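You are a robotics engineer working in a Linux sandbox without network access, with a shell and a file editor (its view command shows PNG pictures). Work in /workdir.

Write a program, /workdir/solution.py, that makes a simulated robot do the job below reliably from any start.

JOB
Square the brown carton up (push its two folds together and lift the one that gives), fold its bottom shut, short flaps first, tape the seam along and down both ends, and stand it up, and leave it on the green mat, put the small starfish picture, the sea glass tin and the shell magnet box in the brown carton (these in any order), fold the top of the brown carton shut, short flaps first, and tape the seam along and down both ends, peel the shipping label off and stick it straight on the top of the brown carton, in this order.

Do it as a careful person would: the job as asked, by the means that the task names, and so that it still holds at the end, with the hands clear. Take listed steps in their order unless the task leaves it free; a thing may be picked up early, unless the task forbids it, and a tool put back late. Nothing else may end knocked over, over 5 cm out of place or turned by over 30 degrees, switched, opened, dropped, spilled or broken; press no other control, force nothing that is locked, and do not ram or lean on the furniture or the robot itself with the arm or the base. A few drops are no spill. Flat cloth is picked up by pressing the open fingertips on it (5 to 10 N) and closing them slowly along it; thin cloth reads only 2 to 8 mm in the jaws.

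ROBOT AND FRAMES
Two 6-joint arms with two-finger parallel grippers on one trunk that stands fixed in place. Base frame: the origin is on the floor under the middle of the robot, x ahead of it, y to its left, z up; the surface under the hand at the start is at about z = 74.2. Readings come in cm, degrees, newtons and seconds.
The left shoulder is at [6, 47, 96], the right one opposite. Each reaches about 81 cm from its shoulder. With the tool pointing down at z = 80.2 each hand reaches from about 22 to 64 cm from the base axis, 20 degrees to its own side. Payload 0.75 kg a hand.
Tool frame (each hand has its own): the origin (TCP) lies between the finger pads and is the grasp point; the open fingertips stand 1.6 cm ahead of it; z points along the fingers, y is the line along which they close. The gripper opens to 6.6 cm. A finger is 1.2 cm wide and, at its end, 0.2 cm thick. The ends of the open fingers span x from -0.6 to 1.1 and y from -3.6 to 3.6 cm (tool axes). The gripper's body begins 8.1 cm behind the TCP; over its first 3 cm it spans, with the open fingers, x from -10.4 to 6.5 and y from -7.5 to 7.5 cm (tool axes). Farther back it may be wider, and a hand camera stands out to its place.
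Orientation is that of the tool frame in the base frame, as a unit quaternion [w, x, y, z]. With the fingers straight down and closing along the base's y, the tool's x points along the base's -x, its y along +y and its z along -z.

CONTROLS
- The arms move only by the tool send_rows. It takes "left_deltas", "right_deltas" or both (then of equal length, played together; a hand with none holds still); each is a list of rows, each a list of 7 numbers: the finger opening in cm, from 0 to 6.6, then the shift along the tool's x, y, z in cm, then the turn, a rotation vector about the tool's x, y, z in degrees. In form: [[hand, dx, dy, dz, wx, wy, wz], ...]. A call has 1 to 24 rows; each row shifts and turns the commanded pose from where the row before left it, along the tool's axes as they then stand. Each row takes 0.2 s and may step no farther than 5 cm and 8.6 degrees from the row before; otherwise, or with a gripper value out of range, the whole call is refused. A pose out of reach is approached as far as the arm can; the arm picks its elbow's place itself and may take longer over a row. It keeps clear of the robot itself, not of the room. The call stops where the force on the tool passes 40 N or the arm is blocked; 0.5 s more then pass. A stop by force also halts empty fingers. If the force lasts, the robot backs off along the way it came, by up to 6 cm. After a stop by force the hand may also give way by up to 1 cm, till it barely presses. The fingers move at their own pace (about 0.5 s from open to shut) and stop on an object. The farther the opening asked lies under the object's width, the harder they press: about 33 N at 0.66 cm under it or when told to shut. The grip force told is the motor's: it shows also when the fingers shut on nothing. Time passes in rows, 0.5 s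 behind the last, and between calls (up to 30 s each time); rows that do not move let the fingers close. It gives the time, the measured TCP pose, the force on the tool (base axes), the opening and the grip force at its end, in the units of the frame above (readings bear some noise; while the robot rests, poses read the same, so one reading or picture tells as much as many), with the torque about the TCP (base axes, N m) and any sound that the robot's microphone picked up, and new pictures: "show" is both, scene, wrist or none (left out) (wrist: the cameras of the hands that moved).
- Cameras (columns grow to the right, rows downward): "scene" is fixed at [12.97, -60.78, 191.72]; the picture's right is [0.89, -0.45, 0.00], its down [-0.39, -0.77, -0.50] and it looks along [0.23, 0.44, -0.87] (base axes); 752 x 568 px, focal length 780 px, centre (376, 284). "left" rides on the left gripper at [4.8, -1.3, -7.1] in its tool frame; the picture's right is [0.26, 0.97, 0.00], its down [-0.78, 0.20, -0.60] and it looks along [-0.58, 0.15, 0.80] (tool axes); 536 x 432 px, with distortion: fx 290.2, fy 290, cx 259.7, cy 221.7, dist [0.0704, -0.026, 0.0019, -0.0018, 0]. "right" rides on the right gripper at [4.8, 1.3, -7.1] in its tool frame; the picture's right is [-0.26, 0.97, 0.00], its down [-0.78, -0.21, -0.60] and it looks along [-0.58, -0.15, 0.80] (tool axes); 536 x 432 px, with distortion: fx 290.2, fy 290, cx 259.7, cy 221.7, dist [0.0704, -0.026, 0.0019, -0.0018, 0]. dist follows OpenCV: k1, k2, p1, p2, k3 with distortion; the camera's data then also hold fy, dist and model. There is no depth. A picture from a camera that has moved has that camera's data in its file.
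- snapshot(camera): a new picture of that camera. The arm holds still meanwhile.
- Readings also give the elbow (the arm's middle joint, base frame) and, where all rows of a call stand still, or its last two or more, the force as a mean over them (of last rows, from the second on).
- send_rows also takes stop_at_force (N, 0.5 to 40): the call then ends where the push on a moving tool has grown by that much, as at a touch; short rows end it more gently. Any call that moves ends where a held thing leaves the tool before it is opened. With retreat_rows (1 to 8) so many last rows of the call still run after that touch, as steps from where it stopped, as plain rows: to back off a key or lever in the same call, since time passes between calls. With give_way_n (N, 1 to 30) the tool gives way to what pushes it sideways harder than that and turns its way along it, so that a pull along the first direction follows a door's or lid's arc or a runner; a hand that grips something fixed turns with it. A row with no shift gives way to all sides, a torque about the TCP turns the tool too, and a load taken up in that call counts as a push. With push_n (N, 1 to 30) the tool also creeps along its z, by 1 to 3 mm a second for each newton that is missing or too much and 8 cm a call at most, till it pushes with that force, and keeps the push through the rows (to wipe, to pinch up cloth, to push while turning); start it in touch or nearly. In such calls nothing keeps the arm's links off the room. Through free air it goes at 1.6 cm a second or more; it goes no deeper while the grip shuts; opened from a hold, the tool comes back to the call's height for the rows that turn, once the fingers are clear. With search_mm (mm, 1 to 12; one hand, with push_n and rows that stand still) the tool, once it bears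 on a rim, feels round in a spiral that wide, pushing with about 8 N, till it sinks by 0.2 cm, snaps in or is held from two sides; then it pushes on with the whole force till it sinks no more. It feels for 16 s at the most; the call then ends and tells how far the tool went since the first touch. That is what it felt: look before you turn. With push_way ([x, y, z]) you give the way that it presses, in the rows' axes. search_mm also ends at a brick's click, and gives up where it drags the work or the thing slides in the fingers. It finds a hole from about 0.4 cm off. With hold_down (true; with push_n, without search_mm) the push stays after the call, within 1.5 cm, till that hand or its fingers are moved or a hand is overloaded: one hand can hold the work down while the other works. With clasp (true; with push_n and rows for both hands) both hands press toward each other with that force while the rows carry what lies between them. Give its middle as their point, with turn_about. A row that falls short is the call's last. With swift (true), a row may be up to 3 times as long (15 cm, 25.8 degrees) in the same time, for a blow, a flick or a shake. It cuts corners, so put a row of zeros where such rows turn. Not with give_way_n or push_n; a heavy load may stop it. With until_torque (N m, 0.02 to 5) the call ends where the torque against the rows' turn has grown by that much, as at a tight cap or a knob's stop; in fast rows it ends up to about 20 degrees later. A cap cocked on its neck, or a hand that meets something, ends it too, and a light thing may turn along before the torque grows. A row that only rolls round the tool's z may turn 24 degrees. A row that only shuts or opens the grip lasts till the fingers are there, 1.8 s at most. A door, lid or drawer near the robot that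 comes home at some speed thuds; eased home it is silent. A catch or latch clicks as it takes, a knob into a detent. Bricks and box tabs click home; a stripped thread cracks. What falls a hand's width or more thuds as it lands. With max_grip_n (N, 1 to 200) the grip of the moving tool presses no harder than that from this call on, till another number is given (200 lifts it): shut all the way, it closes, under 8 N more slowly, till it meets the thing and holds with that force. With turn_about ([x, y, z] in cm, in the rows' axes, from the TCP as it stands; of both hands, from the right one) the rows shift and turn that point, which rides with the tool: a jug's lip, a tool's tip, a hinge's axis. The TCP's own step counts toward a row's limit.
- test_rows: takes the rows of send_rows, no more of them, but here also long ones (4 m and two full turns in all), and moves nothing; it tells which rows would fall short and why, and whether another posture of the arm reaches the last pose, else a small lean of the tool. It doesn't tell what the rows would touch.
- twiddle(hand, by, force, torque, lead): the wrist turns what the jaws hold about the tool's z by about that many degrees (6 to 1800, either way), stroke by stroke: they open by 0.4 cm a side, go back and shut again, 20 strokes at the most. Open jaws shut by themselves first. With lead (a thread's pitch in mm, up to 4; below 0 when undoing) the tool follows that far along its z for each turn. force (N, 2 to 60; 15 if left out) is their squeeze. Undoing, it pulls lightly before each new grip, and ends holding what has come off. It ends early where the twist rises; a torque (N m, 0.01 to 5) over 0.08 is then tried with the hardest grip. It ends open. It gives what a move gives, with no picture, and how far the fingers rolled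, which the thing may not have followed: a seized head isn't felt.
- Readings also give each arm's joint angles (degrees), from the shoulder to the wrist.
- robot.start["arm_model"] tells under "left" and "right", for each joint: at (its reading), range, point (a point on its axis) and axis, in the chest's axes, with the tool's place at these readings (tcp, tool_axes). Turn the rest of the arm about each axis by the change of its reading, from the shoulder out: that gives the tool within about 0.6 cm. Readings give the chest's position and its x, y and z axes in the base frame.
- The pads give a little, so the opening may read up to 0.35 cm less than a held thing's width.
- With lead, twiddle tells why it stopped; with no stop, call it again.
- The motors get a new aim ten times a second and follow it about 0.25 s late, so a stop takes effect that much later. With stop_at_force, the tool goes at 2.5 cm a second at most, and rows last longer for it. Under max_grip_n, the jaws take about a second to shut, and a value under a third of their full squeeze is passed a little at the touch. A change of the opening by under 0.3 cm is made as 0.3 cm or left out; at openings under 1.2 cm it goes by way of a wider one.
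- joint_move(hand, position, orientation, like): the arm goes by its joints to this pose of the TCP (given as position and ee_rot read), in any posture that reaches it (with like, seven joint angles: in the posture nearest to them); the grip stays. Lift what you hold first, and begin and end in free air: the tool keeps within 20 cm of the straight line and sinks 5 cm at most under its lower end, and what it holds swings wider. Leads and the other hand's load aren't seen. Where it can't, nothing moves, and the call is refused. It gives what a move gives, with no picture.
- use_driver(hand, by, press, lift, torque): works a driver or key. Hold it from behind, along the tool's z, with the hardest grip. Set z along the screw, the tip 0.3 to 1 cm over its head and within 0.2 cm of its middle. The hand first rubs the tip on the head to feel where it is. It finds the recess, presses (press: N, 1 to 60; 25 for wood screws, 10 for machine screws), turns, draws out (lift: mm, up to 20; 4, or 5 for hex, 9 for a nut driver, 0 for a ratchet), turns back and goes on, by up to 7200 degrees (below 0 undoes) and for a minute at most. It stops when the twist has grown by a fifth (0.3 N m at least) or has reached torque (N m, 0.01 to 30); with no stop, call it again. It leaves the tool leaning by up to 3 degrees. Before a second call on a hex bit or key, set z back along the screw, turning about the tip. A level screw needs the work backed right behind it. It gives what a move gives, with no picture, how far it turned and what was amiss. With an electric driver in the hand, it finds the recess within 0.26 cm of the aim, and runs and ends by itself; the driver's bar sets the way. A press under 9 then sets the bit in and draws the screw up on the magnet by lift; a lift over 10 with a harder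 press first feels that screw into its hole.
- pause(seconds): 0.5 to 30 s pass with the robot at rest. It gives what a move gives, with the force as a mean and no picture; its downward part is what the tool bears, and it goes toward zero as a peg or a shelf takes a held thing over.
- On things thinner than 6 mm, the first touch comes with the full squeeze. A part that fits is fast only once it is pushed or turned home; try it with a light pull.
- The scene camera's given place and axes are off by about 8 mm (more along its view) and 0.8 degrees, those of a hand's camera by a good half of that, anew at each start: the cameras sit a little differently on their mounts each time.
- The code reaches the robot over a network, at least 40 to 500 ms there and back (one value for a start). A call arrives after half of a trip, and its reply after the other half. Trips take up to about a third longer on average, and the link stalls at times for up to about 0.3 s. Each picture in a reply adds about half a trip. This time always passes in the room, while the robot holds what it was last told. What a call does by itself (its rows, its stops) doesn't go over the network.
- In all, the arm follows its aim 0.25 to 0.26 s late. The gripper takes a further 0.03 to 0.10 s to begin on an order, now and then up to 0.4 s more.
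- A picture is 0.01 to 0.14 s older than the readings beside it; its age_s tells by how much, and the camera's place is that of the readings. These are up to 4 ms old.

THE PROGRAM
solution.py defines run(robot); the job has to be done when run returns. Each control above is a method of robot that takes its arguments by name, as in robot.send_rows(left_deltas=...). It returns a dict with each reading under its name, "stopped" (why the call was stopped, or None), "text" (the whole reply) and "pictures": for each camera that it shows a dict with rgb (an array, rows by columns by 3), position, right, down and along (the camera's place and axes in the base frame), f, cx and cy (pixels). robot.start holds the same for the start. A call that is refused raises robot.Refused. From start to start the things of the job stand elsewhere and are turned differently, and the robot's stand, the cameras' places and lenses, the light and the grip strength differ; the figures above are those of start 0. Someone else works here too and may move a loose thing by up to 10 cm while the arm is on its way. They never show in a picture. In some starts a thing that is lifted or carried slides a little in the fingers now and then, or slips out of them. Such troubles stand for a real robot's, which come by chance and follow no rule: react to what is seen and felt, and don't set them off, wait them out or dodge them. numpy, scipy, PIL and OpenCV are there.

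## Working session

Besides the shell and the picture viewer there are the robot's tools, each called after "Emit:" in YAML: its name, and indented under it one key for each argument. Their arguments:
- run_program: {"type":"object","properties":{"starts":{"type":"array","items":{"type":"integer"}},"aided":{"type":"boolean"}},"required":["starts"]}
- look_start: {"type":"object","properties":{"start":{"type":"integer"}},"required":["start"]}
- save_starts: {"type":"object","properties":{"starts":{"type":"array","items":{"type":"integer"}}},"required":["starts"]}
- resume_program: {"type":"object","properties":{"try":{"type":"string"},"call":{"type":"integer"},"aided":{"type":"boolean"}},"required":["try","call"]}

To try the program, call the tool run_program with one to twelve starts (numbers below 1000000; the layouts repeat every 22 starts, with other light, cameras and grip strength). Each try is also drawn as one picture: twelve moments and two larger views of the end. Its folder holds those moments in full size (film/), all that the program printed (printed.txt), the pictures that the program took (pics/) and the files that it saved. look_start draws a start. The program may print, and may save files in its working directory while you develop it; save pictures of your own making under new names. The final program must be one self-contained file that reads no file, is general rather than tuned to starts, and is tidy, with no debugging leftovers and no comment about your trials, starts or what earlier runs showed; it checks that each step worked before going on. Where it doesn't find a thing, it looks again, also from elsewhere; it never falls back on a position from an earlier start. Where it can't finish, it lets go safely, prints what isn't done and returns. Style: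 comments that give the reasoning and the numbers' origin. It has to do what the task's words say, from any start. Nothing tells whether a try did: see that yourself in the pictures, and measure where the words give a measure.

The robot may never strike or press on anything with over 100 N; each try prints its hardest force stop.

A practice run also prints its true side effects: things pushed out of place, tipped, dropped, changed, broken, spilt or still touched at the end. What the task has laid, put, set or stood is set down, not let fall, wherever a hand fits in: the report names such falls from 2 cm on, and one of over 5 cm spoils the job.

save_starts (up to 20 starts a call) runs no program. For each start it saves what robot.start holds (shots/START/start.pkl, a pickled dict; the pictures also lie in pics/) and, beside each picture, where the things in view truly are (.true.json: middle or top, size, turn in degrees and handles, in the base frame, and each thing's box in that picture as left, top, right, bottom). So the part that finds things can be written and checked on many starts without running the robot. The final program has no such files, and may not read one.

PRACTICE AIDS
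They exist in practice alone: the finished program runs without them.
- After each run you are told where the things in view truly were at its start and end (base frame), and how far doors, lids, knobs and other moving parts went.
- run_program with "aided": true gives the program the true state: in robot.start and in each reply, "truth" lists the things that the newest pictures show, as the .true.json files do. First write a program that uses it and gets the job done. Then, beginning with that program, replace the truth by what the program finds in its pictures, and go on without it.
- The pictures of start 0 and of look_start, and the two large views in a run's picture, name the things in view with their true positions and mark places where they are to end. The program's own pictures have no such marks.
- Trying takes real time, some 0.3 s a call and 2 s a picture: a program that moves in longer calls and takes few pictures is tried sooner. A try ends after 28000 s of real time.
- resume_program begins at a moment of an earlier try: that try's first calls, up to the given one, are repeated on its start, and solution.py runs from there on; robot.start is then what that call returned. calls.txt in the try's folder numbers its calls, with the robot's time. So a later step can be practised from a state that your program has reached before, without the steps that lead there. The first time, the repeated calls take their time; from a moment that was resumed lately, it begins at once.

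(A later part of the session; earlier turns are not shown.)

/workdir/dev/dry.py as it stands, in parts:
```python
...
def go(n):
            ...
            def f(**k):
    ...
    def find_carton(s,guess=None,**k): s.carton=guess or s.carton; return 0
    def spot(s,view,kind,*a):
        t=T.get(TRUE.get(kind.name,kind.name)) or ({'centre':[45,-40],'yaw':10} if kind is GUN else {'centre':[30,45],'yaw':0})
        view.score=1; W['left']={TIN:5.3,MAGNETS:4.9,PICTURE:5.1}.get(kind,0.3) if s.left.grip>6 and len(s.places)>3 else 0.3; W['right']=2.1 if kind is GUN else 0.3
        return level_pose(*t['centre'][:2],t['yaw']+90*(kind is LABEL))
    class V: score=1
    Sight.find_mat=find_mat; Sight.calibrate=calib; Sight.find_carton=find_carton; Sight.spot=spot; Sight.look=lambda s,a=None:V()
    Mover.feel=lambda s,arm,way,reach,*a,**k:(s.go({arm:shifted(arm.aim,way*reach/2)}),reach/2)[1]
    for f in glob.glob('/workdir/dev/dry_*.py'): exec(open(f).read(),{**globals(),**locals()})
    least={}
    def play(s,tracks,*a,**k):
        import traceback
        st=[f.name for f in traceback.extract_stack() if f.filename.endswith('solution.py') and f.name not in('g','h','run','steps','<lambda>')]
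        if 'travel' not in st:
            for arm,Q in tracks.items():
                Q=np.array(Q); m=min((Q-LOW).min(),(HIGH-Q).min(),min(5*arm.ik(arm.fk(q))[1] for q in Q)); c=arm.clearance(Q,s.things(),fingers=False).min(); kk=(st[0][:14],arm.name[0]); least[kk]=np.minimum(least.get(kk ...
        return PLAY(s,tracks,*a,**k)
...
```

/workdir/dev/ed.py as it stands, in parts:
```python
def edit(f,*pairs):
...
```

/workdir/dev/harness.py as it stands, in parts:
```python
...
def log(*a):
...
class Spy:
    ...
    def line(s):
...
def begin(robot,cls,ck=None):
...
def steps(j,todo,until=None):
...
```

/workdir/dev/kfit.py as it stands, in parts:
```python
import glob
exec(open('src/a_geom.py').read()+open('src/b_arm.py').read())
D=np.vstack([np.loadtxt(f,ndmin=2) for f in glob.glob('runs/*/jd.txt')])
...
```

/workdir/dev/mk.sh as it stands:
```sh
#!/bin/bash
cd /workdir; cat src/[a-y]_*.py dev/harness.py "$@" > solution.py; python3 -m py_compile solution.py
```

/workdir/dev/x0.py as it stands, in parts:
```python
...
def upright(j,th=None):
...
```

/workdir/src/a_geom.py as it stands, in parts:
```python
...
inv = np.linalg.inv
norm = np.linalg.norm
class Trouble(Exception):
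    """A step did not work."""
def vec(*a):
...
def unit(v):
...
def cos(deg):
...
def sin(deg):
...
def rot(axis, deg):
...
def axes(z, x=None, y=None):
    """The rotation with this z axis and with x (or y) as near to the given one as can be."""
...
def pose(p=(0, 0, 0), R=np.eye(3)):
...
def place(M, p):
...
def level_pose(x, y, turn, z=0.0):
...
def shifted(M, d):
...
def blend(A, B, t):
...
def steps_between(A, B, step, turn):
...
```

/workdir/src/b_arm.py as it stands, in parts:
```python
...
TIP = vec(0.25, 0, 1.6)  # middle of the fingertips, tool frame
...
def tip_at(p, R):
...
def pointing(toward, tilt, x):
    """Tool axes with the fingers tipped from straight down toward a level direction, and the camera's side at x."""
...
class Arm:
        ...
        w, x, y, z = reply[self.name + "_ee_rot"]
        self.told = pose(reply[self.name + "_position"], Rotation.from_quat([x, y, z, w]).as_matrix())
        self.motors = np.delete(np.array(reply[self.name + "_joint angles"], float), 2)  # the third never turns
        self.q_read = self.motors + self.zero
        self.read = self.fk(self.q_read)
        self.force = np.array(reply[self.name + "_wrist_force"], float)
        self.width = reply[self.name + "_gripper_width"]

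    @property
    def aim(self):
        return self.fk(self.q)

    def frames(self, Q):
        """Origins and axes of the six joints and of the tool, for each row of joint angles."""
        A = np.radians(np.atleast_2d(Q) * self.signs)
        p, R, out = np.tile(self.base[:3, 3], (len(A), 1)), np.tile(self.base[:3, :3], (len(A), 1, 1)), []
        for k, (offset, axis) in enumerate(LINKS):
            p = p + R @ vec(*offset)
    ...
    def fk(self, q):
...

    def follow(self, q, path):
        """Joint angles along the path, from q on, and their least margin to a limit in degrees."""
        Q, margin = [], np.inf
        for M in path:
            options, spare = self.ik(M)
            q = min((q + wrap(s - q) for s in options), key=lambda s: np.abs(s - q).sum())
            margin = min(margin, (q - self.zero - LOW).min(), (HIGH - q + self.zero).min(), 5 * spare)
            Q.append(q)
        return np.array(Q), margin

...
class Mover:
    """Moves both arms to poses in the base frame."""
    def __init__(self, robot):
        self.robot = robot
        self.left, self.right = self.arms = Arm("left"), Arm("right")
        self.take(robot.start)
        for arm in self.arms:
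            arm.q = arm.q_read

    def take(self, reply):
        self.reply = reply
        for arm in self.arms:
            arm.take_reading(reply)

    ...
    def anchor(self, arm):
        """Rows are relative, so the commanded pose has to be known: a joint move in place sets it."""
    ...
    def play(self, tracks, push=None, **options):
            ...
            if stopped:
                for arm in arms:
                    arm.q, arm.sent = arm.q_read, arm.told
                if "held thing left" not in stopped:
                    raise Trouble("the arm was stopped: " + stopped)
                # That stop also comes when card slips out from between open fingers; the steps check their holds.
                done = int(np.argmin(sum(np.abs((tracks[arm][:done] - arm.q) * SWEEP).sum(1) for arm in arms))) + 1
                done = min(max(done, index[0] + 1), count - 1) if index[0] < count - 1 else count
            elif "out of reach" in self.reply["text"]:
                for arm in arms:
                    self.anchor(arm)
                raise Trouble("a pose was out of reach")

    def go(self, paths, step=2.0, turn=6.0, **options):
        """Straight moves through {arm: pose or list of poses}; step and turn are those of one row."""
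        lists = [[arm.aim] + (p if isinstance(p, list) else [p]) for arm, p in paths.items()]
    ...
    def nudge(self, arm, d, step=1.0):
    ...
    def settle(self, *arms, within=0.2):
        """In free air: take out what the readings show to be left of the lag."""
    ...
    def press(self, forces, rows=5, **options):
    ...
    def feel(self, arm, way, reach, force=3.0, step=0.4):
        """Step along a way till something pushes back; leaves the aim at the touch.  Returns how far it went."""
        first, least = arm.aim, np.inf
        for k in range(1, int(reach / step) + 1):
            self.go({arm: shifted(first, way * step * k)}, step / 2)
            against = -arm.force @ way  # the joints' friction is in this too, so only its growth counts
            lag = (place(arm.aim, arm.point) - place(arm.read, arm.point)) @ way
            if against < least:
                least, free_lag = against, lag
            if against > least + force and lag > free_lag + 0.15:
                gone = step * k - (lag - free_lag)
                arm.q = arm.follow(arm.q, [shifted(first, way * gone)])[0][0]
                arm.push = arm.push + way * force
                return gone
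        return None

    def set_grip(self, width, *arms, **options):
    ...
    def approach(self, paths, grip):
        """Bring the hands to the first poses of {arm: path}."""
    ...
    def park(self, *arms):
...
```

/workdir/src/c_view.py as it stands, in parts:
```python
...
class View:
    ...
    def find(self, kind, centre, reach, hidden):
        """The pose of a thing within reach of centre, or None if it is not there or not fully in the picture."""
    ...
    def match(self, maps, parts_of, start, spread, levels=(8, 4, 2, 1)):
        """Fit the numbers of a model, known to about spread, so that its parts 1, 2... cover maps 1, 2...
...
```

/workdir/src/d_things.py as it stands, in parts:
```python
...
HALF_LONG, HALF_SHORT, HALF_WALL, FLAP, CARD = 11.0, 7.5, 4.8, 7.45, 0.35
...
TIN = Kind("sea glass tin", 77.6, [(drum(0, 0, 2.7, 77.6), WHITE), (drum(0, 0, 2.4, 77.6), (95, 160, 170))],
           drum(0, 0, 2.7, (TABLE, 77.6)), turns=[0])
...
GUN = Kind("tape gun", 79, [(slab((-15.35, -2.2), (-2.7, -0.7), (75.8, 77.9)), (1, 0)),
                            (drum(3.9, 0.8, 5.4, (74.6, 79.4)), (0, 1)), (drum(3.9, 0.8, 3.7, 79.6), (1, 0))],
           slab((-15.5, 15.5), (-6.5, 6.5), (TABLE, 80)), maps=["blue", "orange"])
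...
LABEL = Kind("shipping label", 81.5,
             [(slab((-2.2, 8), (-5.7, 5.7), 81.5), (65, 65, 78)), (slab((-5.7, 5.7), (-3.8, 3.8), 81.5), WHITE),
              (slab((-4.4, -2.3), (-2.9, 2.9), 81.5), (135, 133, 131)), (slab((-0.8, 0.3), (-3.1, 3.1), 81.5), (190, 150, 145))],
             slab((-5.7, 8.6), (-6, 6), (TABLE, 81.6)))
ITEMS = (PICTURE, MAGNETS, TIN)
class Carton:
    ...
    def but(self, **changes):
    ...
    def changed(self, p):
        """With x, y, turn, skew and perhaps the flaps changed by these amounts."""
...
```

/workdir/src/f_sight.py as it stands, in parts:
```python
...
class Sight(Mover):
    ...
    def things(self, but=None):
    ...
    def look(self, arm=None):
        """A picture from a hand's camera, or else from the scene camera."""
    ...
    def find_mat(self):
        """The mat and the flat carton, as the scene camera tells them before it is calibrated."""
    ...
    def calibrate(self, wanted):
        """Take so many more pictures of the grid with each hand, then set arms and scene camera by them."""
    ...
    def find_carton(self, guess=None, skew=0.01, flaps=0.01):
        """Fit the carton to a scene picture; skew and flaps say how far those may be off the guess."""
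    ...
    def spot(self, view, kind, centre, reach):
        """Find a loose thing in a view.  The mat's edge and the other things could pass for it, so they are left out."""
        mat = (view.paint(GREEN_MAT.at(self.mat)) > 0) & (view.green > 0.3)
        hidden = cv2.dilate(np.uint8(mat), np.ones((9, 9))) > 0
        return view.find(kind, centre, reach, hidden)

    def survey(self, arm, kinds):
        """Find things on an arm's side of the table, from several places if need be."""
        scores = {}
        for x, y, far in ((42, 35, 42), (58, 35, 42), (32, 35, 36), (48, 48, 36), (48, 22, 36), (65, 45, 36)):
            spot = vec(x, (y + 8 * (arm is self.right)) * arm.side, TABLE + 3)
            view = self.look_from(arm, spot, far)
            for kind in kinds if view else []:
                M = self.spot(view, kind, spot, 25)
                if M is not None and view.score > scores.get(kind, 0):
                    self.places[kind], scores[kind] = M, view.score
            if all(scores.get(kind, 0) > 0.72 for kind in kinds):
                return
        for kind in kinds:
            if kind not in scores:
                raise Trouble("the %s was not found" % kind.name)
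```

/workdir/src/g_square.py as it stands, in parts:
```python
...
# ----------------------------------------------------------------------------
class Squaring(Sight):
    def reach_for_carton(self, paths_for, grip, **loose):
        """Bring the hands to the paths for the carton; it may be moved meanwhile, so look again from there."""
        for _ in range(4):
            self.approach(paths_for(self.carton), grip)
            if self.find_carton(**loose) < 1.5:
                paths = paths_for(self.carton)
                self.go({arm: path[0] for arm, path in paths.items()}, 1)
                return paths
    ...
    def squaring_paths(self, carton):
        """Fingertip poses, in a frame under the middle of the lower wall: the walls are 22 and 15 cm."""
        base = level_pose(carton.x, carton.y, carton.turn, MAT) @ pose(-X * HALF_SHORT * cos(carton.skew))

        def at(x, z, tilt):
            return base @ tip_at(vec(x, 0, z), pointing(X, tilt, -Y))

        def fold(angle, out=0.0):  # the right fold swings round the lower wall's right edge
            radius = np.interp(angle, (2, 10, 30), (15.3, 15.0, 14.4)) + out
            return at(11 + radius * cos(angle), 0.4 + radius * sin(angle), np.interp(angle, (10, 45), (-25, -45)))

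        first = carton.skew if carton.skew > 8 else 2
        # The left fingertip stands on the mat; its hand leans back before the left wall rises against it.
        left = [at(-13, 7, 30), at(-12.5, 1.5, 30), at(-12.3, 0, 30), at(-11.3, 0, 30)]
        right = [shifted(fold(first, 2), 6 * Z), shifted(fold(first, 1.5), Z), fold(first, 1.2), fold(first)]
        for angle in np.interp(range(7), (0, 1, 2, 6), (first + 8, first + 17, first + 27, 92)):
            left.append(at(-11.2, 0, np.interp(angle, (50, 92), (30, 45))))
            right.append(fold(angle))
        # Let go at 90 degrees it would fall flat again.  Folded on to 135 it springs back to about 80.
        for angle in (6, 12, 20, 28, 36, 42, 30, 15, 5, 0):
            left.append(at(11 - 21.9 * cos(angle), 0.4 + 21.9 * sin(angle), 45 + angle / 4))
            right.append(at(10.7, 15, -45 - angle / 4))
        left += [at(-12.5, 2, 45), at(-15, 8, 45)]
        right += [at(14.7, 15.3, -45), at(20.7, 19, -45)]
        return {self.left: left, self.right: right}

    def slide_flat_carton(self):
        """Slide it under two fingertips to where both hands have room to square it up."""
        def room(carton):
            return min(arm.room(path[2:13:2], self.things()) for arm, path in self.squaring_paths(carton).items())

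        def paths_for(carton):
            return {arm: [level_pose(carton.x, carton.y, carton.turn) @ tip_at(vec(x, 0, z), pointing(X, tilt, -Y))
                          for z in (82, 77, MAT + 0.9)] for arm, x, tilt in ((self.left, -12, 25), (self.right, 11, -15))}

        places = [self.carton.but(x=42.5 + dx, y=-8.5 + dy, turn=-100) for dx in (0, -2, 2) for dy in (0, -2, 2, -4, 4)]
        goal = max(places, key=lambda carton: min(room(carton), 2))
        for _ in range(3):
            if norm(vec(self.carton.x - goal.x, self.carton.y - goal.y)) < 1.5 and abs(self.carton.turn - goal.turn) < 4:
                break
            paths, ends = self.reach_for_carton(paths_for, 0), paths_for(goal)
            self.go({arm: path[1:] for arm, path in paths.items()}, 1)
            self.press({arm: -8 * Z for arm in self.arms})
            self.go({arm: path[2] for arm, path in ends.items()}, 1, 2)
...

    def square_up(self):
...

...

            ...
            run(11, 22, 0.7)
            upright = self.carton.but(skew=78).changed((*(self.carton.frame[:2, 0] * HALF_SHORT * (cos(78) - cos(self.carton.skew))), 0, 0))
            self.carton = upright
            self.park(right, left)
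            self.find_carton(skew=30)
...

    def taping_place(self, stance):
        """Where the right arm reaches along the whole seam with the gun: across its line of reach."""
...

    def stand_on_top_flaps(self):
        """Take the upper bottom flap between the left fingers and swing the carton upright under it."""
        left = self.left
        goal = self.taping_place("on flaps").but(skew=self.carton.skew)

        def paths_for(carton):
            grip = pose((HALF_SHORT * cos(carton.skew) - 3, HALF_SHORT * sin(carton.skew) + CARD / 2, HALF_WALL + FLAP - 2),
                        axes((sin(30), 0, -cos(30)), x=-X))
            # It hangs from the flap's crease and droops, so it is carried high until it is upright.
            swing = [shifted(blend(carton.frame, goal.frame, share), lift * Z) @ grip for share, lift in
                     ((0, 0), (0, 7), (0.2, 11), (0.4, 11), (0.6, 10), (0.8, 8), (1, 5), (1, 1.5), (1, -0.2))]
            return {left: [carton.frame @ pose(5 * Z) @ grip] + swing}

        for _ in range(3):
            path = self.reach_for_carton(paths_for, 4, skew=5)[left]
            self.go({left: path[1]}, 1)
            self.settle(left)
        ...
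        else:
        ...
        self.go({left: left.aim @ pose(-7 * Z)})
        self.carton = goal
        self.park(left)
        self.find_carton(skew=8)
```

```bash
cd /workdir; cat > dev/lg.sh <<'E'
#!/bin/bash
# compact log: lg.sh run [from-step] ; Q=1 drops move lines
D=$(ls -d /workdir/runs/$1* | head -1)
sed "s/'//g; s/: /:/g; s/, /,/g; s/  */ /g; s/\[ /[/g; s/ \]/]/g; s/-0\. /0 /g; s/-0\.\]/0]/g; s/\([0-9]\)\. /\1 /g; s/\([0-9]\)\.\]/\1]/g; s/\[0 0 0 0\] //" $D/log.txt | awk -v s="$2" -v e="$3" 's==""{p=1} $1=="=="&&$2==s{p=1} p; e!=""&&$1=="=="&&$2==e{exit}' | { if [ -n "$Q" ]; then grep -v '^[0-9]* [lr]\['; else cat; fi; } | cut -c1-${W:-170}
E
dev/lg.sh 044_start0; Q=1 dev/lg.sh 044_start9
```

```text
== start call 0 t 0
 carton [40.0 -12.7] turn -108.6 skew 2 err [0.9 1.0] turn 0.4 skew 0 agree 0.99 misfit 7749 cpu 1.0
 T C[41.6,-6.6,74.4] y-109 t0
 calib [5,5] mat [0.1 -0.3] -0.3 [-1.2 -0.1 -0.1 3.9 0.1 1.8] [0 0.1 -0.4 -1.1 1.2 2.1]
 carton [39.2 -14.0] turn -109.0 skew 4 err [0.0 -0.3] turn 0.0 skew 2 agree 0.99 misfit 1142 cpu 5.8
== survey call 58 t 150
 spot starfish picture 0.83 [31.1 25] -175 err [0.2 -0.2] -1
 spot shell magnet box 0.72 [35.4 41.5] -59 err [-0.1 -0.3] -1
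 spot sea glass tin 0.95 [45.2 34.2] 7 err [0 -0.3] 134
 spot shipping label none 0.48
 spot starfish picture none 0.51
 spot shell magnet box 0.77 [35.4 41.5] -59 err [-0.1 -0.3] -1
 spot sea glass tin 0.93 [45.2 34.3] 7 err [0 -0.2] 134
 spot shipping label 0.66 [62.9 25.3] 23 err [0 -0.4] 0
 spot starfish picture 0.77 [31.1 25.1] -175 err [0.2 -0.1] -1
 spot shell magnet box 0.75 [35.5 41.5] -58 err [0 -0.3] -0
 spot sea glass tin 0.95 [45.3 34.2] 7 err [0.1 -0.3] 134
 spot shipping label none 0.44
 spot starfish picture 0.70 [31.2 25] -175 err [0.3 -0.2] -1
 spot shell magnet box none 0.49
 spot sea glass tin 0.94 [45.2 34.1] -7 err [0 -0.4] 120
 spot shipping label none 0.40
 spot starfish picture none 0.47
 spot shell magnet box 0.77 [35.5 41.7] -59 err [0 -0.1] -1
 spot sea glass tin 0.95 [45.3 34.3] 3 err [0.1 -0.2] 130
 spot shipping label none 0.68
 spot starfish picture none 0.52
 spot shell magnet box 0.75 [35.4 41.5] -57 err [-0.1 -0.3] 1
 spot sea glass tin none 0.92
 spot shipping label 0.73 [63.1 25.2] 22 err [0.2 -0.5] -1
 spot tape gun 0.96 [48.4 -40.6] 26 err [-0.3 -0.3] 0
== square call 81 t 202
 carton [39.2 -14.1] turn -108.7 skew 4 err [0.0 -0.3] turn 0.3 skew 2 (stale) agree 0.98 misfit 1076 cpu 0.4
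 T lw:2
90 l[43.1 -2.8 82.4] e[0 0 0.4] F[5 -5 0] g0 r[35.7 -24.3 82.2] e[0 0.2 0.2] F[0 0 0] g0
91 l[42.9 -2.6 75.6] e[-0.1 0.1 0.5] F[-4 5 3] g0 r[35.4 -24.4 75.3] e[-0.2 0.1 0.2] F[0 -2 5] g0
92 l[43 -2.7 75.6] e[0 0 0.5] F[-1 2 9] g0 r[35.4 -24.4 75.3] e[-0.2 0.1 0.2] F[2 1 16] g0
93 l[42.4 5 75.8] e[-0.1 -0.4 0.7] F[4 -4 5] g0 r[38.4 -17.9 75.2] e[-0.2 -0.5 0.1] F[-2 -8 14] g0
94 l[42.6 5.3 82.3] e[0 0 0.3] F[0 1 -2] g0 r[37.9 -17.3 81.7] e[-0.7 0 -0.3] F[0 0 -1] g0
 carton [40.4 -7.0] turn -101.1 skew 4 err [-0.0 -0.4] turn 7.9 skew 2 (stale) agree 0.98 misfit 978 cpu 0.3
 carton [40.4 -6.9] turn -101.3 skew 4 err [-0.0 -0.4] turn 7.7 skew 2 (stale) agree 0.99 misfit 990 cpu 0.5
104 l[44.4 13.1 81.4] e[0 -0.1 0.2] F[-2 0 -1] g0 r[36.3 -27.5 81.3] e[0 -0.2 0.1] F[2 0 1] g0
105 l[44.3 12.4 76] e[-0.1 -0.2 0.3] F[-2 1 1] g0 r[36 -26.9 76.1] e[-0.4 -0.1 -0.1] F[-1 0 1] g0
109 l[44.4 12.9 74.3] e[0.2 0.4 0.1] F[-2 3 5] g0 r[36.2 -26.7 75.1] e[-0.3 -0.2 0] F[-2 0 2] g0
111 l[44.7 12.4 74.4] e[0.6 0.9 0.2] F[-7 11 13] g0 r[36.6 -25.4 75] e[-0.1 0 -0.1] F[-3 -2 0] g0
112 l[44.4 11.5 74.4] e[0.3 0 0.2] F[1 20 5] g0 r[36.7 -24.9 75.2] e[0 0.5 0] F[-5 -18 1] g0
113 l[44.4 11.4 74.3] e[0.3 0.1 0.1] F[0 23 7] g0 r[37.1 -24.8 77.3] e[0.3 0.1 0.1] F[-4 -19 -1] g0
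 T lw:10
114 l[44.5 11.6 74.4] e[0.4 0.2 0.2] F[-2 6 6] g0 r[37.4 -23.2 81.4] e[0.2 -0.4 -0.2] F[2 -6 -1] g0
 T lw:27
115 l[44.6 11.7 74.4] e[0.5 0.3 0.2] F[3 0 2] g0 r[39.9 -11.2 89.6] e[0.3 0 0.7] F[-3 -4 8] g0
 T lw:86
116 l[44.6 11.7 74.4] e[0.5 0.3 0.2] F[1 0 2] g0 r[40.1 -9.9 89.6] e[0.2 -0.1 0.6] F[-3 -4 6] g0
 T lw:91
117 l[43.5 7.9 86.3] e[0.3 0.5 -0.6] F[-1 2 -3] g0 r[39.9 -9.9 89.6] e[0.2 0.2 0.4] F[2 1 5] g0
 T lw:126
118 l[44.2 10.8 79.7] e[0.3 0.3 0] F[2 -1 0] g0 r[39.7 -9.9 89.6] e[-0.1 0.2 0.4] F[0 -1 1] g0
 T lw:106
119 l[44.7 14.7 80.2] e[0 0.2 -0.4] F[2 -1 -2] g0 r[38.2 -18.1 92] e[0.1 0.2 -0.1] F[3 1 -1] g0
 T lw:74
120 l[45 15.5 81.9] e[0.2 0.4 -0.3] F[3 -2 -3] g0 r[37.7 -19.8 93] e[-0.1 0.1 -0.2] F[3 1 -1] g0
 carton [41.6 -1.6] turn -101.1 skew 74 err [0.1 -0.3] turn -0.1 skew -1 agree 0.99 misfit 1134 cpu 0.3
 T C[41.9,0.7,74.4] y-101 t0
== stand call 124 t 284
126 !! left hand out of reach,approached as far as the arm can:row 14 (row 14:the arm would meet the robots body; short by 0.4 cm and 1.0 degrees)
 ~^^^^^^^^^^
 File "solution.py",line 444,in travel
 self.play({arm:Q[keep[1:] + [len(Q) - 1]]})
 ~~~~~~~~~^^^^^^^^^^^^^^^^^^^^^^^^^^^^^^^^^^^
 File "solution.py",line 377,in play
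 raise Trouble("a pose was out of reach")
<run_path>.Trouble:a pose was out of reach

== start call 0 t 0
 carton [39.4 -3.3] turn -98.8 skew 2 err [1.7 -1.3] turn 1.2 skew 0 agree 0.96 misfit 5013 cpu 0.9
 T C[39.0,5.4,74.4] y-100 t0
 calib [4,5] mat [0.3 0.1] 0.4 [0.9 0 -0.4 -1.6 -1 -3.9] [0.1 -0.1 -0.4 0.7 0 2.7]
 carton [37.9 -2.0] turn -99.3 skew 3 err [0.2 0.0] turn 0.7 skew 1 agree 0.96 misfit 2314 cpu 7.8
== survey call 75 t 212
 spot starfish picture none 0.50
 spot shell magnet box none 0.69
 spot sea glass tin 0.95 [33.6 40.9] -6 err [0.5 0.4] -107
 spot shipping label 0.68 [48.5 29.8] 0 err [0.3 0.4] 1
 spot starfish picture none 0.51
 spot shell magnet box 0.69 [53.1 43.1] 115 err [0.3 0.6] 0
 spot sea glass tin 0.94 [33.7 40.5] 6 err [0.6 0] -95
 spot shipping label none 0.71
 spot starfish picture 0.67 [24.4 28.4] 4 err [0.5 0.1] 1
 spot shell magnet box 0.75 [53.1 42.8] 116 err [0.3 0.3] 1
 spot sea glass tin 0.96 [33.5 40.7] 4 err [0.4 0.2] -97
 spot shipping label none 0.56
 spot starfish picture none 0.44
 spot shell magnet box 0.70 [53.2 42.9] 115 err [0.4 0.4] 0
 spot sea glass tin none 0.33
 spot shipping label none 0.45
 spot starfish picture none 0.49
 spot shell magnet box 0.76 [52.9 43.4] 113 err [0.1 0.9] -2
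 spot sea glass tin 0.95 [33.4 40.5] -7 err [0.3 0] -108
 spot shipping label 0.80 [48.2 29.4] 0 err [0 0] 1
 spot starfish picture none 0.30
 spot shell magnet box 0.64 [53.4 42.6] 115 err [0.6 0.1] 0
 spot sea glass tin none 0.22
 spot shipping label none 0.56
 spot tape gun 0.93 [42.1 -36] 19 err [0.3 0.2] 2
== square call 98 t 273
 carton [37.9 -2.0] turn -98.8 skew 3 err [0.2 0.0] turn 1.2 skew 1 (stale) agree 0.96 misfit 1511 cpu 0.5
 T lw:2
 carton [42.3 -11.8] turn -101.8 skew 3 err [0.2 -0.1] turn -1.8 skew 1 (stale) agree 0.98 misfit 1610 cpu 0.9
 carton [42.3 -11.7] turn -101.7 skew 3 err [0.2 -0.0] turn -1.7 skew 1 (stale) agree 0.98 misfit 1368 cpu 0.8
 T lw:9
 T lw:26
 T lw:86
 T lw:91
 T lw:126
 T lw:106
 T lw:75
 carton [43.6 -6.1] turn -101.9 skew 74 err [0.3 0.0] turn 0.1 skew -1 agree 0.98 misfit 2795 cpu 0.4
 T C[43.7,-4.3,74.4] y-102 t0
== stand call 140 t 368
 carton [43.6 -6.1] turn -101.9 skew 74 err [0.3 0.0] turn 0.1 skew -1 agree 0.97 misfit 2819 cpu 0.5
 T C[33.9,-6.0,90.8] y-65 t65
 T bb:-2 C[33.0,-6.9,88.2] y-52 t88
 T C[33.3,-7.3,86.8] y-52 t89
 T C[33.2,-7.3,86.6] y-52 t90
 carton [40.7 -4.3] turn -51.3 skew 76 err [0.5 -0.0] turn 0.7 skew 1 agree 0.96 misfit 3728 cpu 0.9
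== calib call 163 t 418
 calib [8,9] mat [0.4 0] 0.1 [0.5 -0.1 -0.4 -1.4 -1 -4.1] [-0.2 0 -0.4 0.7 0 2.6]
 carton [40.7 -4.2] turn -51.7 skew 76 err [0.5 0.2] turn 0.3 skew 1 agree 0.97 misfit 3160 cpu 10.8
== end call 202 t 541
```

```bash
cd /workdir; grep -h "heard" runs/039_start7/log.txt | head -3 | cut -c1-150; python3 - <<'E'
import sys; sys.path.insert(0,'/workdir/dev')
from ed import edit
edit('src/b_arm.py',
('''            elif "out of reach" in self.reply["text"]:
                for arm in arms:
                    self.anchor(arm)
                raise Trouble("a pose was out of reach")
''','''            elif "out of reach" in self.reply["text"]:
                for arm in arms:
                    self.anchor(arm)
                    if norm(arm.read[:3, 3] - arm.fk(tracks[arm][done - 1])[:3, 3]) > 3:
                        raise Trouble("a pose was out of reach")
                    arm.q = tracks[arm][done - 1]
'''),
('''        self.reply = reply
''','''        self.reply = reply
        self.heard += "".join(line for line in reply.get("text", "").splitlines() if line.startswith("heard"))
'''),
('''        self.take(robot.start)
''','''        self.heard = ""  # the sounds since a step last cleared this
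        self.take(robot.start)
'''),
('''    def follow(self, q, path):''','''    def lag(self):
        """How far the working point is short of its aim."""
        return place(self.aim, self.point) - place(self.read, self.point)

    def follow(self, q, path):'''),
('lag = (place(arm.aim, arm.point) - place(arm.read, arm.point)) @ way','lag = arm.lag() @ way'))
edit('src/f_sight.py',
('''        return view.find(kind, centre, reach, hidden)
''','''        M = view.find(kind, centre, reach, hidden)
        if kind is GUN and M is not None:  # its parts lie at different heights, which the flat pattern ignores
            fit, _ = view.match([view.blue, view.orange], lambda p: GUN.at(M @ level_pose(*p)), (0, 0, 0), (1, 1, 4), (4, 2, 1))
            M = M @ level_pose(*fit)
        return M
'''),
('> 0.72 for','> 0.65 for'),
('''                raise Trouble("the %s was not found" % kind.name)
''','''                raise Trouble("the %s was not found" % kind.name)

    def reach_for(self, arm, kind, choose, grip):
        """Bring a hand over a loose thing and look again from there, as it may be moved meanwhile.

        choose gives the path for the thing's pose; its first pose has the thing in the hand's picture.
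        """
        for _ in range(5):
            before = self.places[kind]
            path = choose(before)
            self.approach({arm: path}, grip)
            M = self.spot(self.look(arm), kind, before[:2, 3], 12)
            if M is None:
                self.survey(arm, [kind])
                continue
            M = self.places[kind] = pose(M[:3, 3], before[:3, :3]) if kind is TIN else M
            if steps_between(M, before, 1.5, 8) == 1:
                return [M @ inv(before) @ P for P in path]
        raise Trouble("the %s could not be made out from close by" % kind.name)
'''))
edit('src/g_square.py',
('''            return min(arm.room(path[2:13:2], self.things()) for arm, path in self.squaring_paths(carton).items())
''','''            paths = [(arm, path[2:13:2]) for arm, path in self.squaring_paths(carton).items()]
            paths.append((self.left, self.standing_path(carton.squared(SPRUNG))[:2]))
            return min(arm.room(path, self.things()) for arm, path in paths)
'''),
('42.5 + dx, y=-8.5 + dy, turn=-100) for dx in (0, -2, 2)','43 + dx, y=-8.5 + dy, turn=-100) for dx in (0, 2, -2)'),
('min(room(carton), 2))','min(room(carton), 1.5))'),
('''            upright = self.carton.but(skew=78).changed((*(self.carton.frame[:2, 0] * HALF_SHORT * (cos(78) - cos(self.carton.skew))), 0, 0))
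            self.carton = upright
''','''            self.carton = self.carton.squared(SPRUNG)
'''),
('(6, 12, 20, 28, 36, 42, 30, 15, 5, 0)','(6, 12, 20, 28, 37, 45, 30, 15, 5, 0)'),
('Folded on to 135 it springs back to about 80.','Folded on to 130 it springs back to about 76.'),
('class Squaring(Sight):','SPRUNG = 76  # the skew that the carton keeps by itself\n\n\nclass Squaring(Sight):'),
('''    def stand_on_top_flaps(self):
        """Take the upper bottom flap between the left fingers and swing the carton upright under it."""
        left = self.left
        goal = self.taping_place("on flaps").but(skew=self.carton.skew)

        def paths_for(carton):
            grip = pose((HALF_SHORT * cos(carton.skew) - 3, HALF_SHORT * sin(carton.skew) + CARD / 2, HALF_WALL + FLAP - 2),
                        axes((sin(30), 0, -cos(30)), x=-X))
            # It hangs from the flap's crease and droops, so it is carried high until it is upright.
            swing = [shifted(blend(carton.frame, goal.frame, share), lift * Z) @ grip for share, lift in
                     ((0, 0), (0, 7), (0.2, 11), (0.4, 11), (0.6, 10), (0.8, 8), (1, 5), (1, 1.5), (1, -0.2))]
            return {left: [carton.frame @ pose(5 * Z) @ grip] + swing}

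        for _ in range(3):
            path = self.reach_for_carton(paths_for, 4, skew=5)[left]
''','''    def standing_path(self, carton):
        goal = self.taping_place("on flaps")
        at = vec(HALF_SHORT * cos(carton.skew) - 3, HALF_SHORT * sin(carton.skew) + CARD / 2, HALF_WALL + FLAP - 2)
        R = axes((sin(30), 0, -cos(30)), x=-X)
        # The hand comes in sloping by 12 degrees, which keeps the wrist off the robot's platform.
        reach = [carton.frame @ pose(at + back * Z, rot(X, -12) @ R) for back in (5, 0)]
        # The carton hangs from the flap's crease and droops, so it is carried high until it is upright.
        return reach + [shifted(blend(carton.frame, goal.frame, share), lift * Z) @ pose(at, R) for share, lift in
                        ((0, 7), (0.2, 11), (0.4, 11), (0.6, 10), (0.8, 8), (1, 5), (1, 1.5), (1, -0.2))]

    def stand_on_top_flaps(self):
        """Take the upper bottom flap between the left fingers and swing the carton upright under it."""
        left = self.left
        for _ in range(3):
            path = self.reach_for_carton(lambda carton: {left: self.standing_path(carton)}, 4, skew=5)[left]
'''),
('''        self.carton = goal
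        self.park(left)''','''        self.carton = self.taping_place("on flaps").but(skew=self.carton.skew)
        self.park(left)'''))
edit('src/d_things.py',
('''    @property
    def frame(self):''','''    def squared(self, skew):
        """Opened to this skew while its lower wall stays where it is."""
        return self.changed((*self.frame[:2, 0] * HALF_SHORT * (cos(skew) - cos(self.skew)), 0, skew - self.skew))

    @property
    def frame(self):'''))
E
cat > src/h_close.py <<'E'
# ----------------------------------------------------------------------------
# Folding an end of the carton shut and taping it.  Poses are in the frame of the
# rim: x along the seam, toward the right arm's end, and z up.
# ----------------------------------------------------------------------------
ROLLER = vec(14.15, -5.1, 76.9)  # in the gun's frame; its radius is 1.2
# Gripped at the root of the handle, by its centre of weight, the gun does not swivel in the fingers.
GUN_GRIP = pose((-3.5, -1.7, 76.6), pointing(X, 10, X))
GUN_BALLS = np.array([(3.9, 0.8, 76.9, 6.3), (*ROLLER, 2.8), (10, -3, 76.9, 3.5)] + [(x, -1.7, 76.9, 2) for x in (-8, -11, -14)])


class Closing(Squaring):
    def short_flap_pose(self, carton, arm, angle, skew=90, up=0):
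        along, inward = vec(cos(skew), sin(skew), 0) * arm.side, vec(sin(skew), -cos(skew), 0) * arm.side
        hinge = -arm.side * HALF_LONG * X - 2.3 * along - 0.4 * Z
        radius, back = np.interp(angle, (0, 90), (5.3, 4.5)), np.interp(angle, (0, 45, 70), (0, -0.5, 0.3))
        tip = hinge + radius * (Z * cos(angle) + inward * sin(angle)) + back * (Z * sin(angle) - inward * cos(angle))
        # Off the middle and leaning 22 degrees along the flap, the hand's body stays clear of both long flaps.
        fingers = pointing(inward, np.interp(angle, (0, 90), (3, 12)), along)[:, 2] - along * sin(22)
        return carton.rim @ tip_at(tip + up * Z, axes(fingers, x=along))

    def fold_short_flaps(self):
        """A flap springs back by about 55 degrees, and the long flaps jam on it unless it rests near 90."""
        def paths_for(carton):
            return {arm: [self.short_flap_pose(carton, arm, *state) for state in
                          [(0, carton.skew, 4.5), (0, carton.skew), (0, 92)] + [(a,) for a in (12, 25, 40, 55, 70, 90, 110, 125, 140)]]
                    for arm in self.arms}

        paths = self.reach_for_carton(paths_for, 4.5)
        self.go({arm: path[1] for arm, path in paths.items()}, 1)
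        # Pinched and turned, the two flaps pull the carton square; once they are folded in they keep it so.
        self.set_grip(0, *self.arms, max_grip_n=10)
        self.go({arm: path[2] for arm, path in paths.items()}, 1, 2)
        self.go({arm: path[3:9] for arm, path in paths.items()}, 0.7)
        along = self.carton.frame[:3, 0]
        self.go({arm: path[9:] for arm, path in paths.items()}, 0.5,
                push={arm: -4 * arm.side * along - 3.5 * Z for arm in self.arms})
        self.settle(*self.arms, within=0.5)
        self.go({arm: path[10:4:-1] + [shifted(path[5], 7 * Z)] for arm, path in paths.items()}, 1,
                push={arm: 0 * Z for arm in self.arms})
        self.carton = self.carton.but(skew=90, flaps=(85, 85, *self.carton.flaps[2:]))

    def long_flap_pose(self, carton, arm, angle, back=0.5):
        inward = -arm.side * Y
        tip = -inward * HALF_SHORT + 5.5 * (Z * cos(angle) + inward * sin(angle)) + back * (Z * sin(angle) - inward * cos(angle))
        toward = rot(Z, 60) @ inward if arm is self.left else inward  # the left arm comes from the carton's end
        return carton.rim @ tip_at(tip, pointing(toward, np.interp(angle, (0, 90), (45, 40)), -arm.side * Z))

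    def fold_long_flaps(self):
        """Both at once, so that the pushes cancel.  False if they jam on a short flap."""
        def paths_for(carton):
            first = min(carton.flaps[2:])
            return {arm: [self.long_flap_pose(carton, arm, first, 3)]
                    + [self.long_flap_pose(carton, arm, a) for a in (first, first / 2 + 5, 22, 35, 50, 65, 78, 90)]
                    for arm in self.arms}

        paths = self.reach_for_carton(paths_for, 0)
        self.go({arm: path[1:5] for arm, path in paths.items()}, 0.5)
        if (self.right.lag() - self.left.lag()) @ self.carton.frame[:3, 1] > 2.2:
            self.go({arm: path[3::-1] for arm, path in paths.items()}, 1)
            return False
        self.go({arm: path[5:] for arm, path in paths.items()}, 0.5, push={arm: -4 * Z for arm in self.arms})
        self.carton = self.carton.but(flaps=(90,) * 4)
        return True

    def fold_shut(self):
        """Ends with the left hand holding both long flaps down, one fingertip on each."""
        left, right = self.arms
        for _ in range(3):
            self.fold_short_flaps()
            if self.fold_long_flaps():
                break
        else:
            raise Trouble("the flaps jam")
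        self.press({right: -7 * Z})
        self.find_carton()
        rim = self.carton.rim
        self.go({left: shifted(left.aim, rim[:3, :3] @ vec(0, 3, 9))}, 1.5, push={left: 0 * Z})
        # Its flap has sprung up to 40 degrees; the outer fingertip takes it down again.
        path = [rim @ tip_at(vec(-7.5, y, z), pointing(X, 45, -Z)) for y, z in ((1.2, 8), (1.2, 3), (0.3, 1.5), (0, 0.4))]
        left.grip = 6.6
        self.go({left: path[0]})
        self.settle(left)
        self.go({left: path[1]}, 0.7)
        # 20 N, at a friction of 0.3, keep the carton from sliding under the roller and the tape's pull.
        self.go({left: path[2:]}, 0.4, push={left: -20 * Z})
        self.go({right: shifted(right.aim, rim[:3, :3] @ vec(0, -4, 5))}, 1.5, push={right: 0 * Z})

    def hold_gun(self, grip):
        """Tell the right arm what it holds: grip is the tool's pose in the gun's frame, or None."""
        right, self.gun_grip = self.right, grip
        if grip is None:
            right.load, right.point, right.weight = np.zeros((0, 4)), TIP, 0.0
        else:
            right.load = np.column_stack([place(inv(grip), GUN_BALLS[:, :3]), GUN_BALLS[:, 3]])
            right.point, right.weight, right.balance = place(inv(grip), ROLLER), 4.0, place(inv(grip), (2, -0.5, 76.9))

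    def take_gun(self):
        right = self.right
        # The camera sees nothing beyond its own side of the hand, so the hand looks from a tipped pose.
        path = [pose((-2, -1.7, 91), pointing(X, 32, X)), shifted(GUN_GRIP, 7 * Z), shifted(GUN_GRIP, 3 * Z), GUN_GRIP]
        for _ in range(3):
            poses = self.reach_for(right, GUN, lambda M: [M @ P for P in path], 5)
            self.go({right: poses[1:3]}, 1.5)
            self.settle(right)
            self.go({right: poses[3]}, 0.7)
            self.settle(right)
            self.set_grip(0, right, max_grip_n=200)
            if 1.6 < right.width < 2.7:
                self.gun_home = self.places.pop(GUN)
                self.hold_gun(inv(self.gun_home) @ shifted(right.aim, -Z * right.lag()[2]))
                self.nudge(right, 14 * Z, 1.5)
                return
            self.set_grip(5, right)
            self.go({right: poses[1]})
        raise Trouble("the tape gun could not be gripped")

    def put_gun_back(self):
        right = self.right
        down = self.gun_home @ self.gun_grip
        self.approach({right: [shifted(down, 10 * Z), down]}, 0)
        self.go({right: shifted(down, 1.5 * Z)}, 1)
        self.settle(right)
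        self.go({right: down}, 0.4)
        self.hold_gun(None)
        self.set_grip(5, right)
        self.nudge(right, 9 * Z, 1.5)
        self.places[GUN] = self.gun_home

    def gun_pose(self, x, z, lean):
        """The tool's pose for the roller at x, z over the seam, and the gun leaning toward +x by so much."""
        R = rot(Y, lean) @ np.column_stack([-Z, X, -Y])
        return self.carton.rim @ pose(vec(x, 0, z) - R @ ROLLER, R) @ self.gun_grip

    def tape_seam(self):
        """Tape sticks only where the roller bears on it: up one end, along the top and down the other end."""
        left, right = self.arms
        end, top = HALF_LONG + CARD + 1.2, CARD + 1.2  # of the roller's axis
        self.approach({right: [self.gun_pose(*p) for p in ((17, 4, 45), (end, -6, 45), (end, top, 0), (-end, top, -30), (-end, -6, -65), (-24, -4, -25))]}, 0)
        self.find_carton()
        self.look(right)
        rim = self.carton.rim

        def roll(points, push):
            self.go({right: [self.gun_pose(*p) for p in points]}, 0.45, 4, push={right: rim[:3, :3] @ vec(push[0], 0, push[1])})

        def touch(x, z, lean, way):
            self.go({right: self.gun_pose(x, z, lean)}, 1, 5)
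            self.settle(right)
            gone = self.feel(right, rim[:3, :3] @ way, 4)
            if gone is None:
                raise Trouble("the roller did not meet the carton")
            return vec(x, 0, z) + gone * way

        self.heard = ""
        x = touch(end + 1.6, -5.5, 45, -X)[0]
        self.press({right: -5 * rim[:3, 0]})
        roll([(x, -4.5, 45)], (-5, 2))  # the tape pulls back with about 3 N as it comes off the roll
        roll([(x, 0, 45)], (-4, 3))
        roll([(x - 0.35, top - 0.35, 25)], (-3, -1))
        roll([(x - 1.2, top, 0), (x - 3, top, -15)], (-3, -6))
        roll([(1, top, -15)], (-3, -6))

        # Half the seam is enough to keep the flaps shut.  The left hand makes way, and holds beside the tape.
        side = [rim @ tip_at(vec(x, y, z), pointing(unit((1, -1, 0)), 45, -Z)) for x, y, z in ((-6, 9, 7), (0, 5.5, 4), (0, 5.5, 0.4))]
        self.go({left: shifted(left.aim, rim[:3, :3] @ vec(-4, 0, 6))}, 1, push={left: 0 * Z})
        left.grip = 0
        self.go({left: side[:2]})
        self.settle(left)
        self.go({left: side[2]}, 0.7)
        self.press({left: -14 * Z})

        roll([(-5, top, -15), (1.2 - end, top, -35)], (-3, -6))
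        roll([(0.35 - end, top - 0.35, -50)], (-1, -4))
        roll([(-end - 1, -0.5, -65)], (0, 0))
        x = touch(-end - 1, -0.6, -65, X)[0]
        roll([(x, -1.5, -65)], (5, -2))
        roll([(x, -6, -65)], (5, -3))
        # Tipped toward the blade and drawn away, the gun cuts the tape.
        roll([(x - 1, -6, -30)], (0, 0))
        for away in (4, 7, 10, 13):
            if "snap" not in self.heard:
                roll([(x - away, -6 + away / 5, -25)], (0, 0))
        self.go({right: shifted(right.aim, 12 * Z - 2 * rim[:3, 0]), left: side[0]}, push={left: 0 * Z})
        if "rip" not in self.heard or "snap" not in self.heard:
            raise Trouble("the tape did not come off the roll, or was not cut")


E
cat > dev/y1.py <<'E'
def run(robot):
    j=begin(robot,Closing,CK); L,R=j.arms
    def start():
        for a in j.arms: j.anchor(a)
        j.find_mat(); j.calibrate(5)
    def survey(): j.survey(L,ITEMS+(LABEL,)); j.park(L); j.survey(R,(GUN,)); j.park(R)
    def back(): j.put_gun_back(); j.park(R,L); j.find_carton()
    steps(j,[('start',start),('survey',survey),('square',j.square_up),('stand',j.stand_on_top_flaps),('calib',lambda:j.calibrate(4)),
      ('end',j.fold_shut),('gun',j.take_gun),('tape',j.tape_seam),('back',back)])
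CK=None
E
cat > dev/dry_a.py <<'E'
def _take(s,reply,f=Mover.__dict__.get('_t0') or Mover.take):
    f(s,reply); s.heard='rip snap' if s.right.weight and s.carton and place(inv(s.carton.rim),place(s.right.aim,s.right.point))[0]<-21 else 'rip'
if '_t0' not in Mover.__dict__: Mover._t0=Mover.take
Mover.take=_take
E
dev/mk.sh dev/y1.py; M=10 C=1.1 timeout 500 python3 dev/dry.py 0 7 9 15
```

```text
158 !! heard: rip
172 !! heard: snap
0 5s cpu == gun call 70 t 195 square_up.l:7/2.2
  File "/workdir/solution.py", line 1403, in g
    try: return f(s,*a,**k)
                ~^^^^^^^^^^
  File "/workdir/solution.py", line 441, in travel
    raise Trouble("the path is out of the %s arm's range" % arm.name)
<run_path>.Trouble: the path is out of the right arm's range


7 4s cpu == gun call 70 t 194 square_up.l:7/2.2 fold_shut.l:6/13.5
  File "/workdir/solution.py", line 1403, in g
    try: return f(s,*a,**k)
                ~^^^^^^^^^^
  File "/workdir/solution.py", line 441, in travel
    raise Trouble("the path is out of the %s arm's range" % arm.name)
<run_path>.Trouble: the path is out of the right arm's range


9 4s cpu == gun call 71 t 196 square_up.l:7/1.3
  File "/workdir/solution.py", line 1403, in g
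    try: return f(s,*a,**k)
                ~^^^^^^^^^^
  File "/workdir/solution.py", line 441, in travel
    raise Trouble("the path is out of the %s arm's range" % arm.name)
<run_path>.Trouble: the path is out of the right arm's range


15 4s cpu == gun call 70 t 194 square_up.l:7/0.2 stand_on_top_f.l:16/0.7 fold_shut.l:6/13.5
  File "/workdir/solution.py", line 1403, in g
    try: return f(s,*a,**k)
                ~^^^^^^^^^^
  File "/workdir/solution.py", line 441, in travel
    raise Trouble("the path is out of the %s arm's range" % arm.name)
<run_path>.Trouble: the path is out of the right arm's range
```

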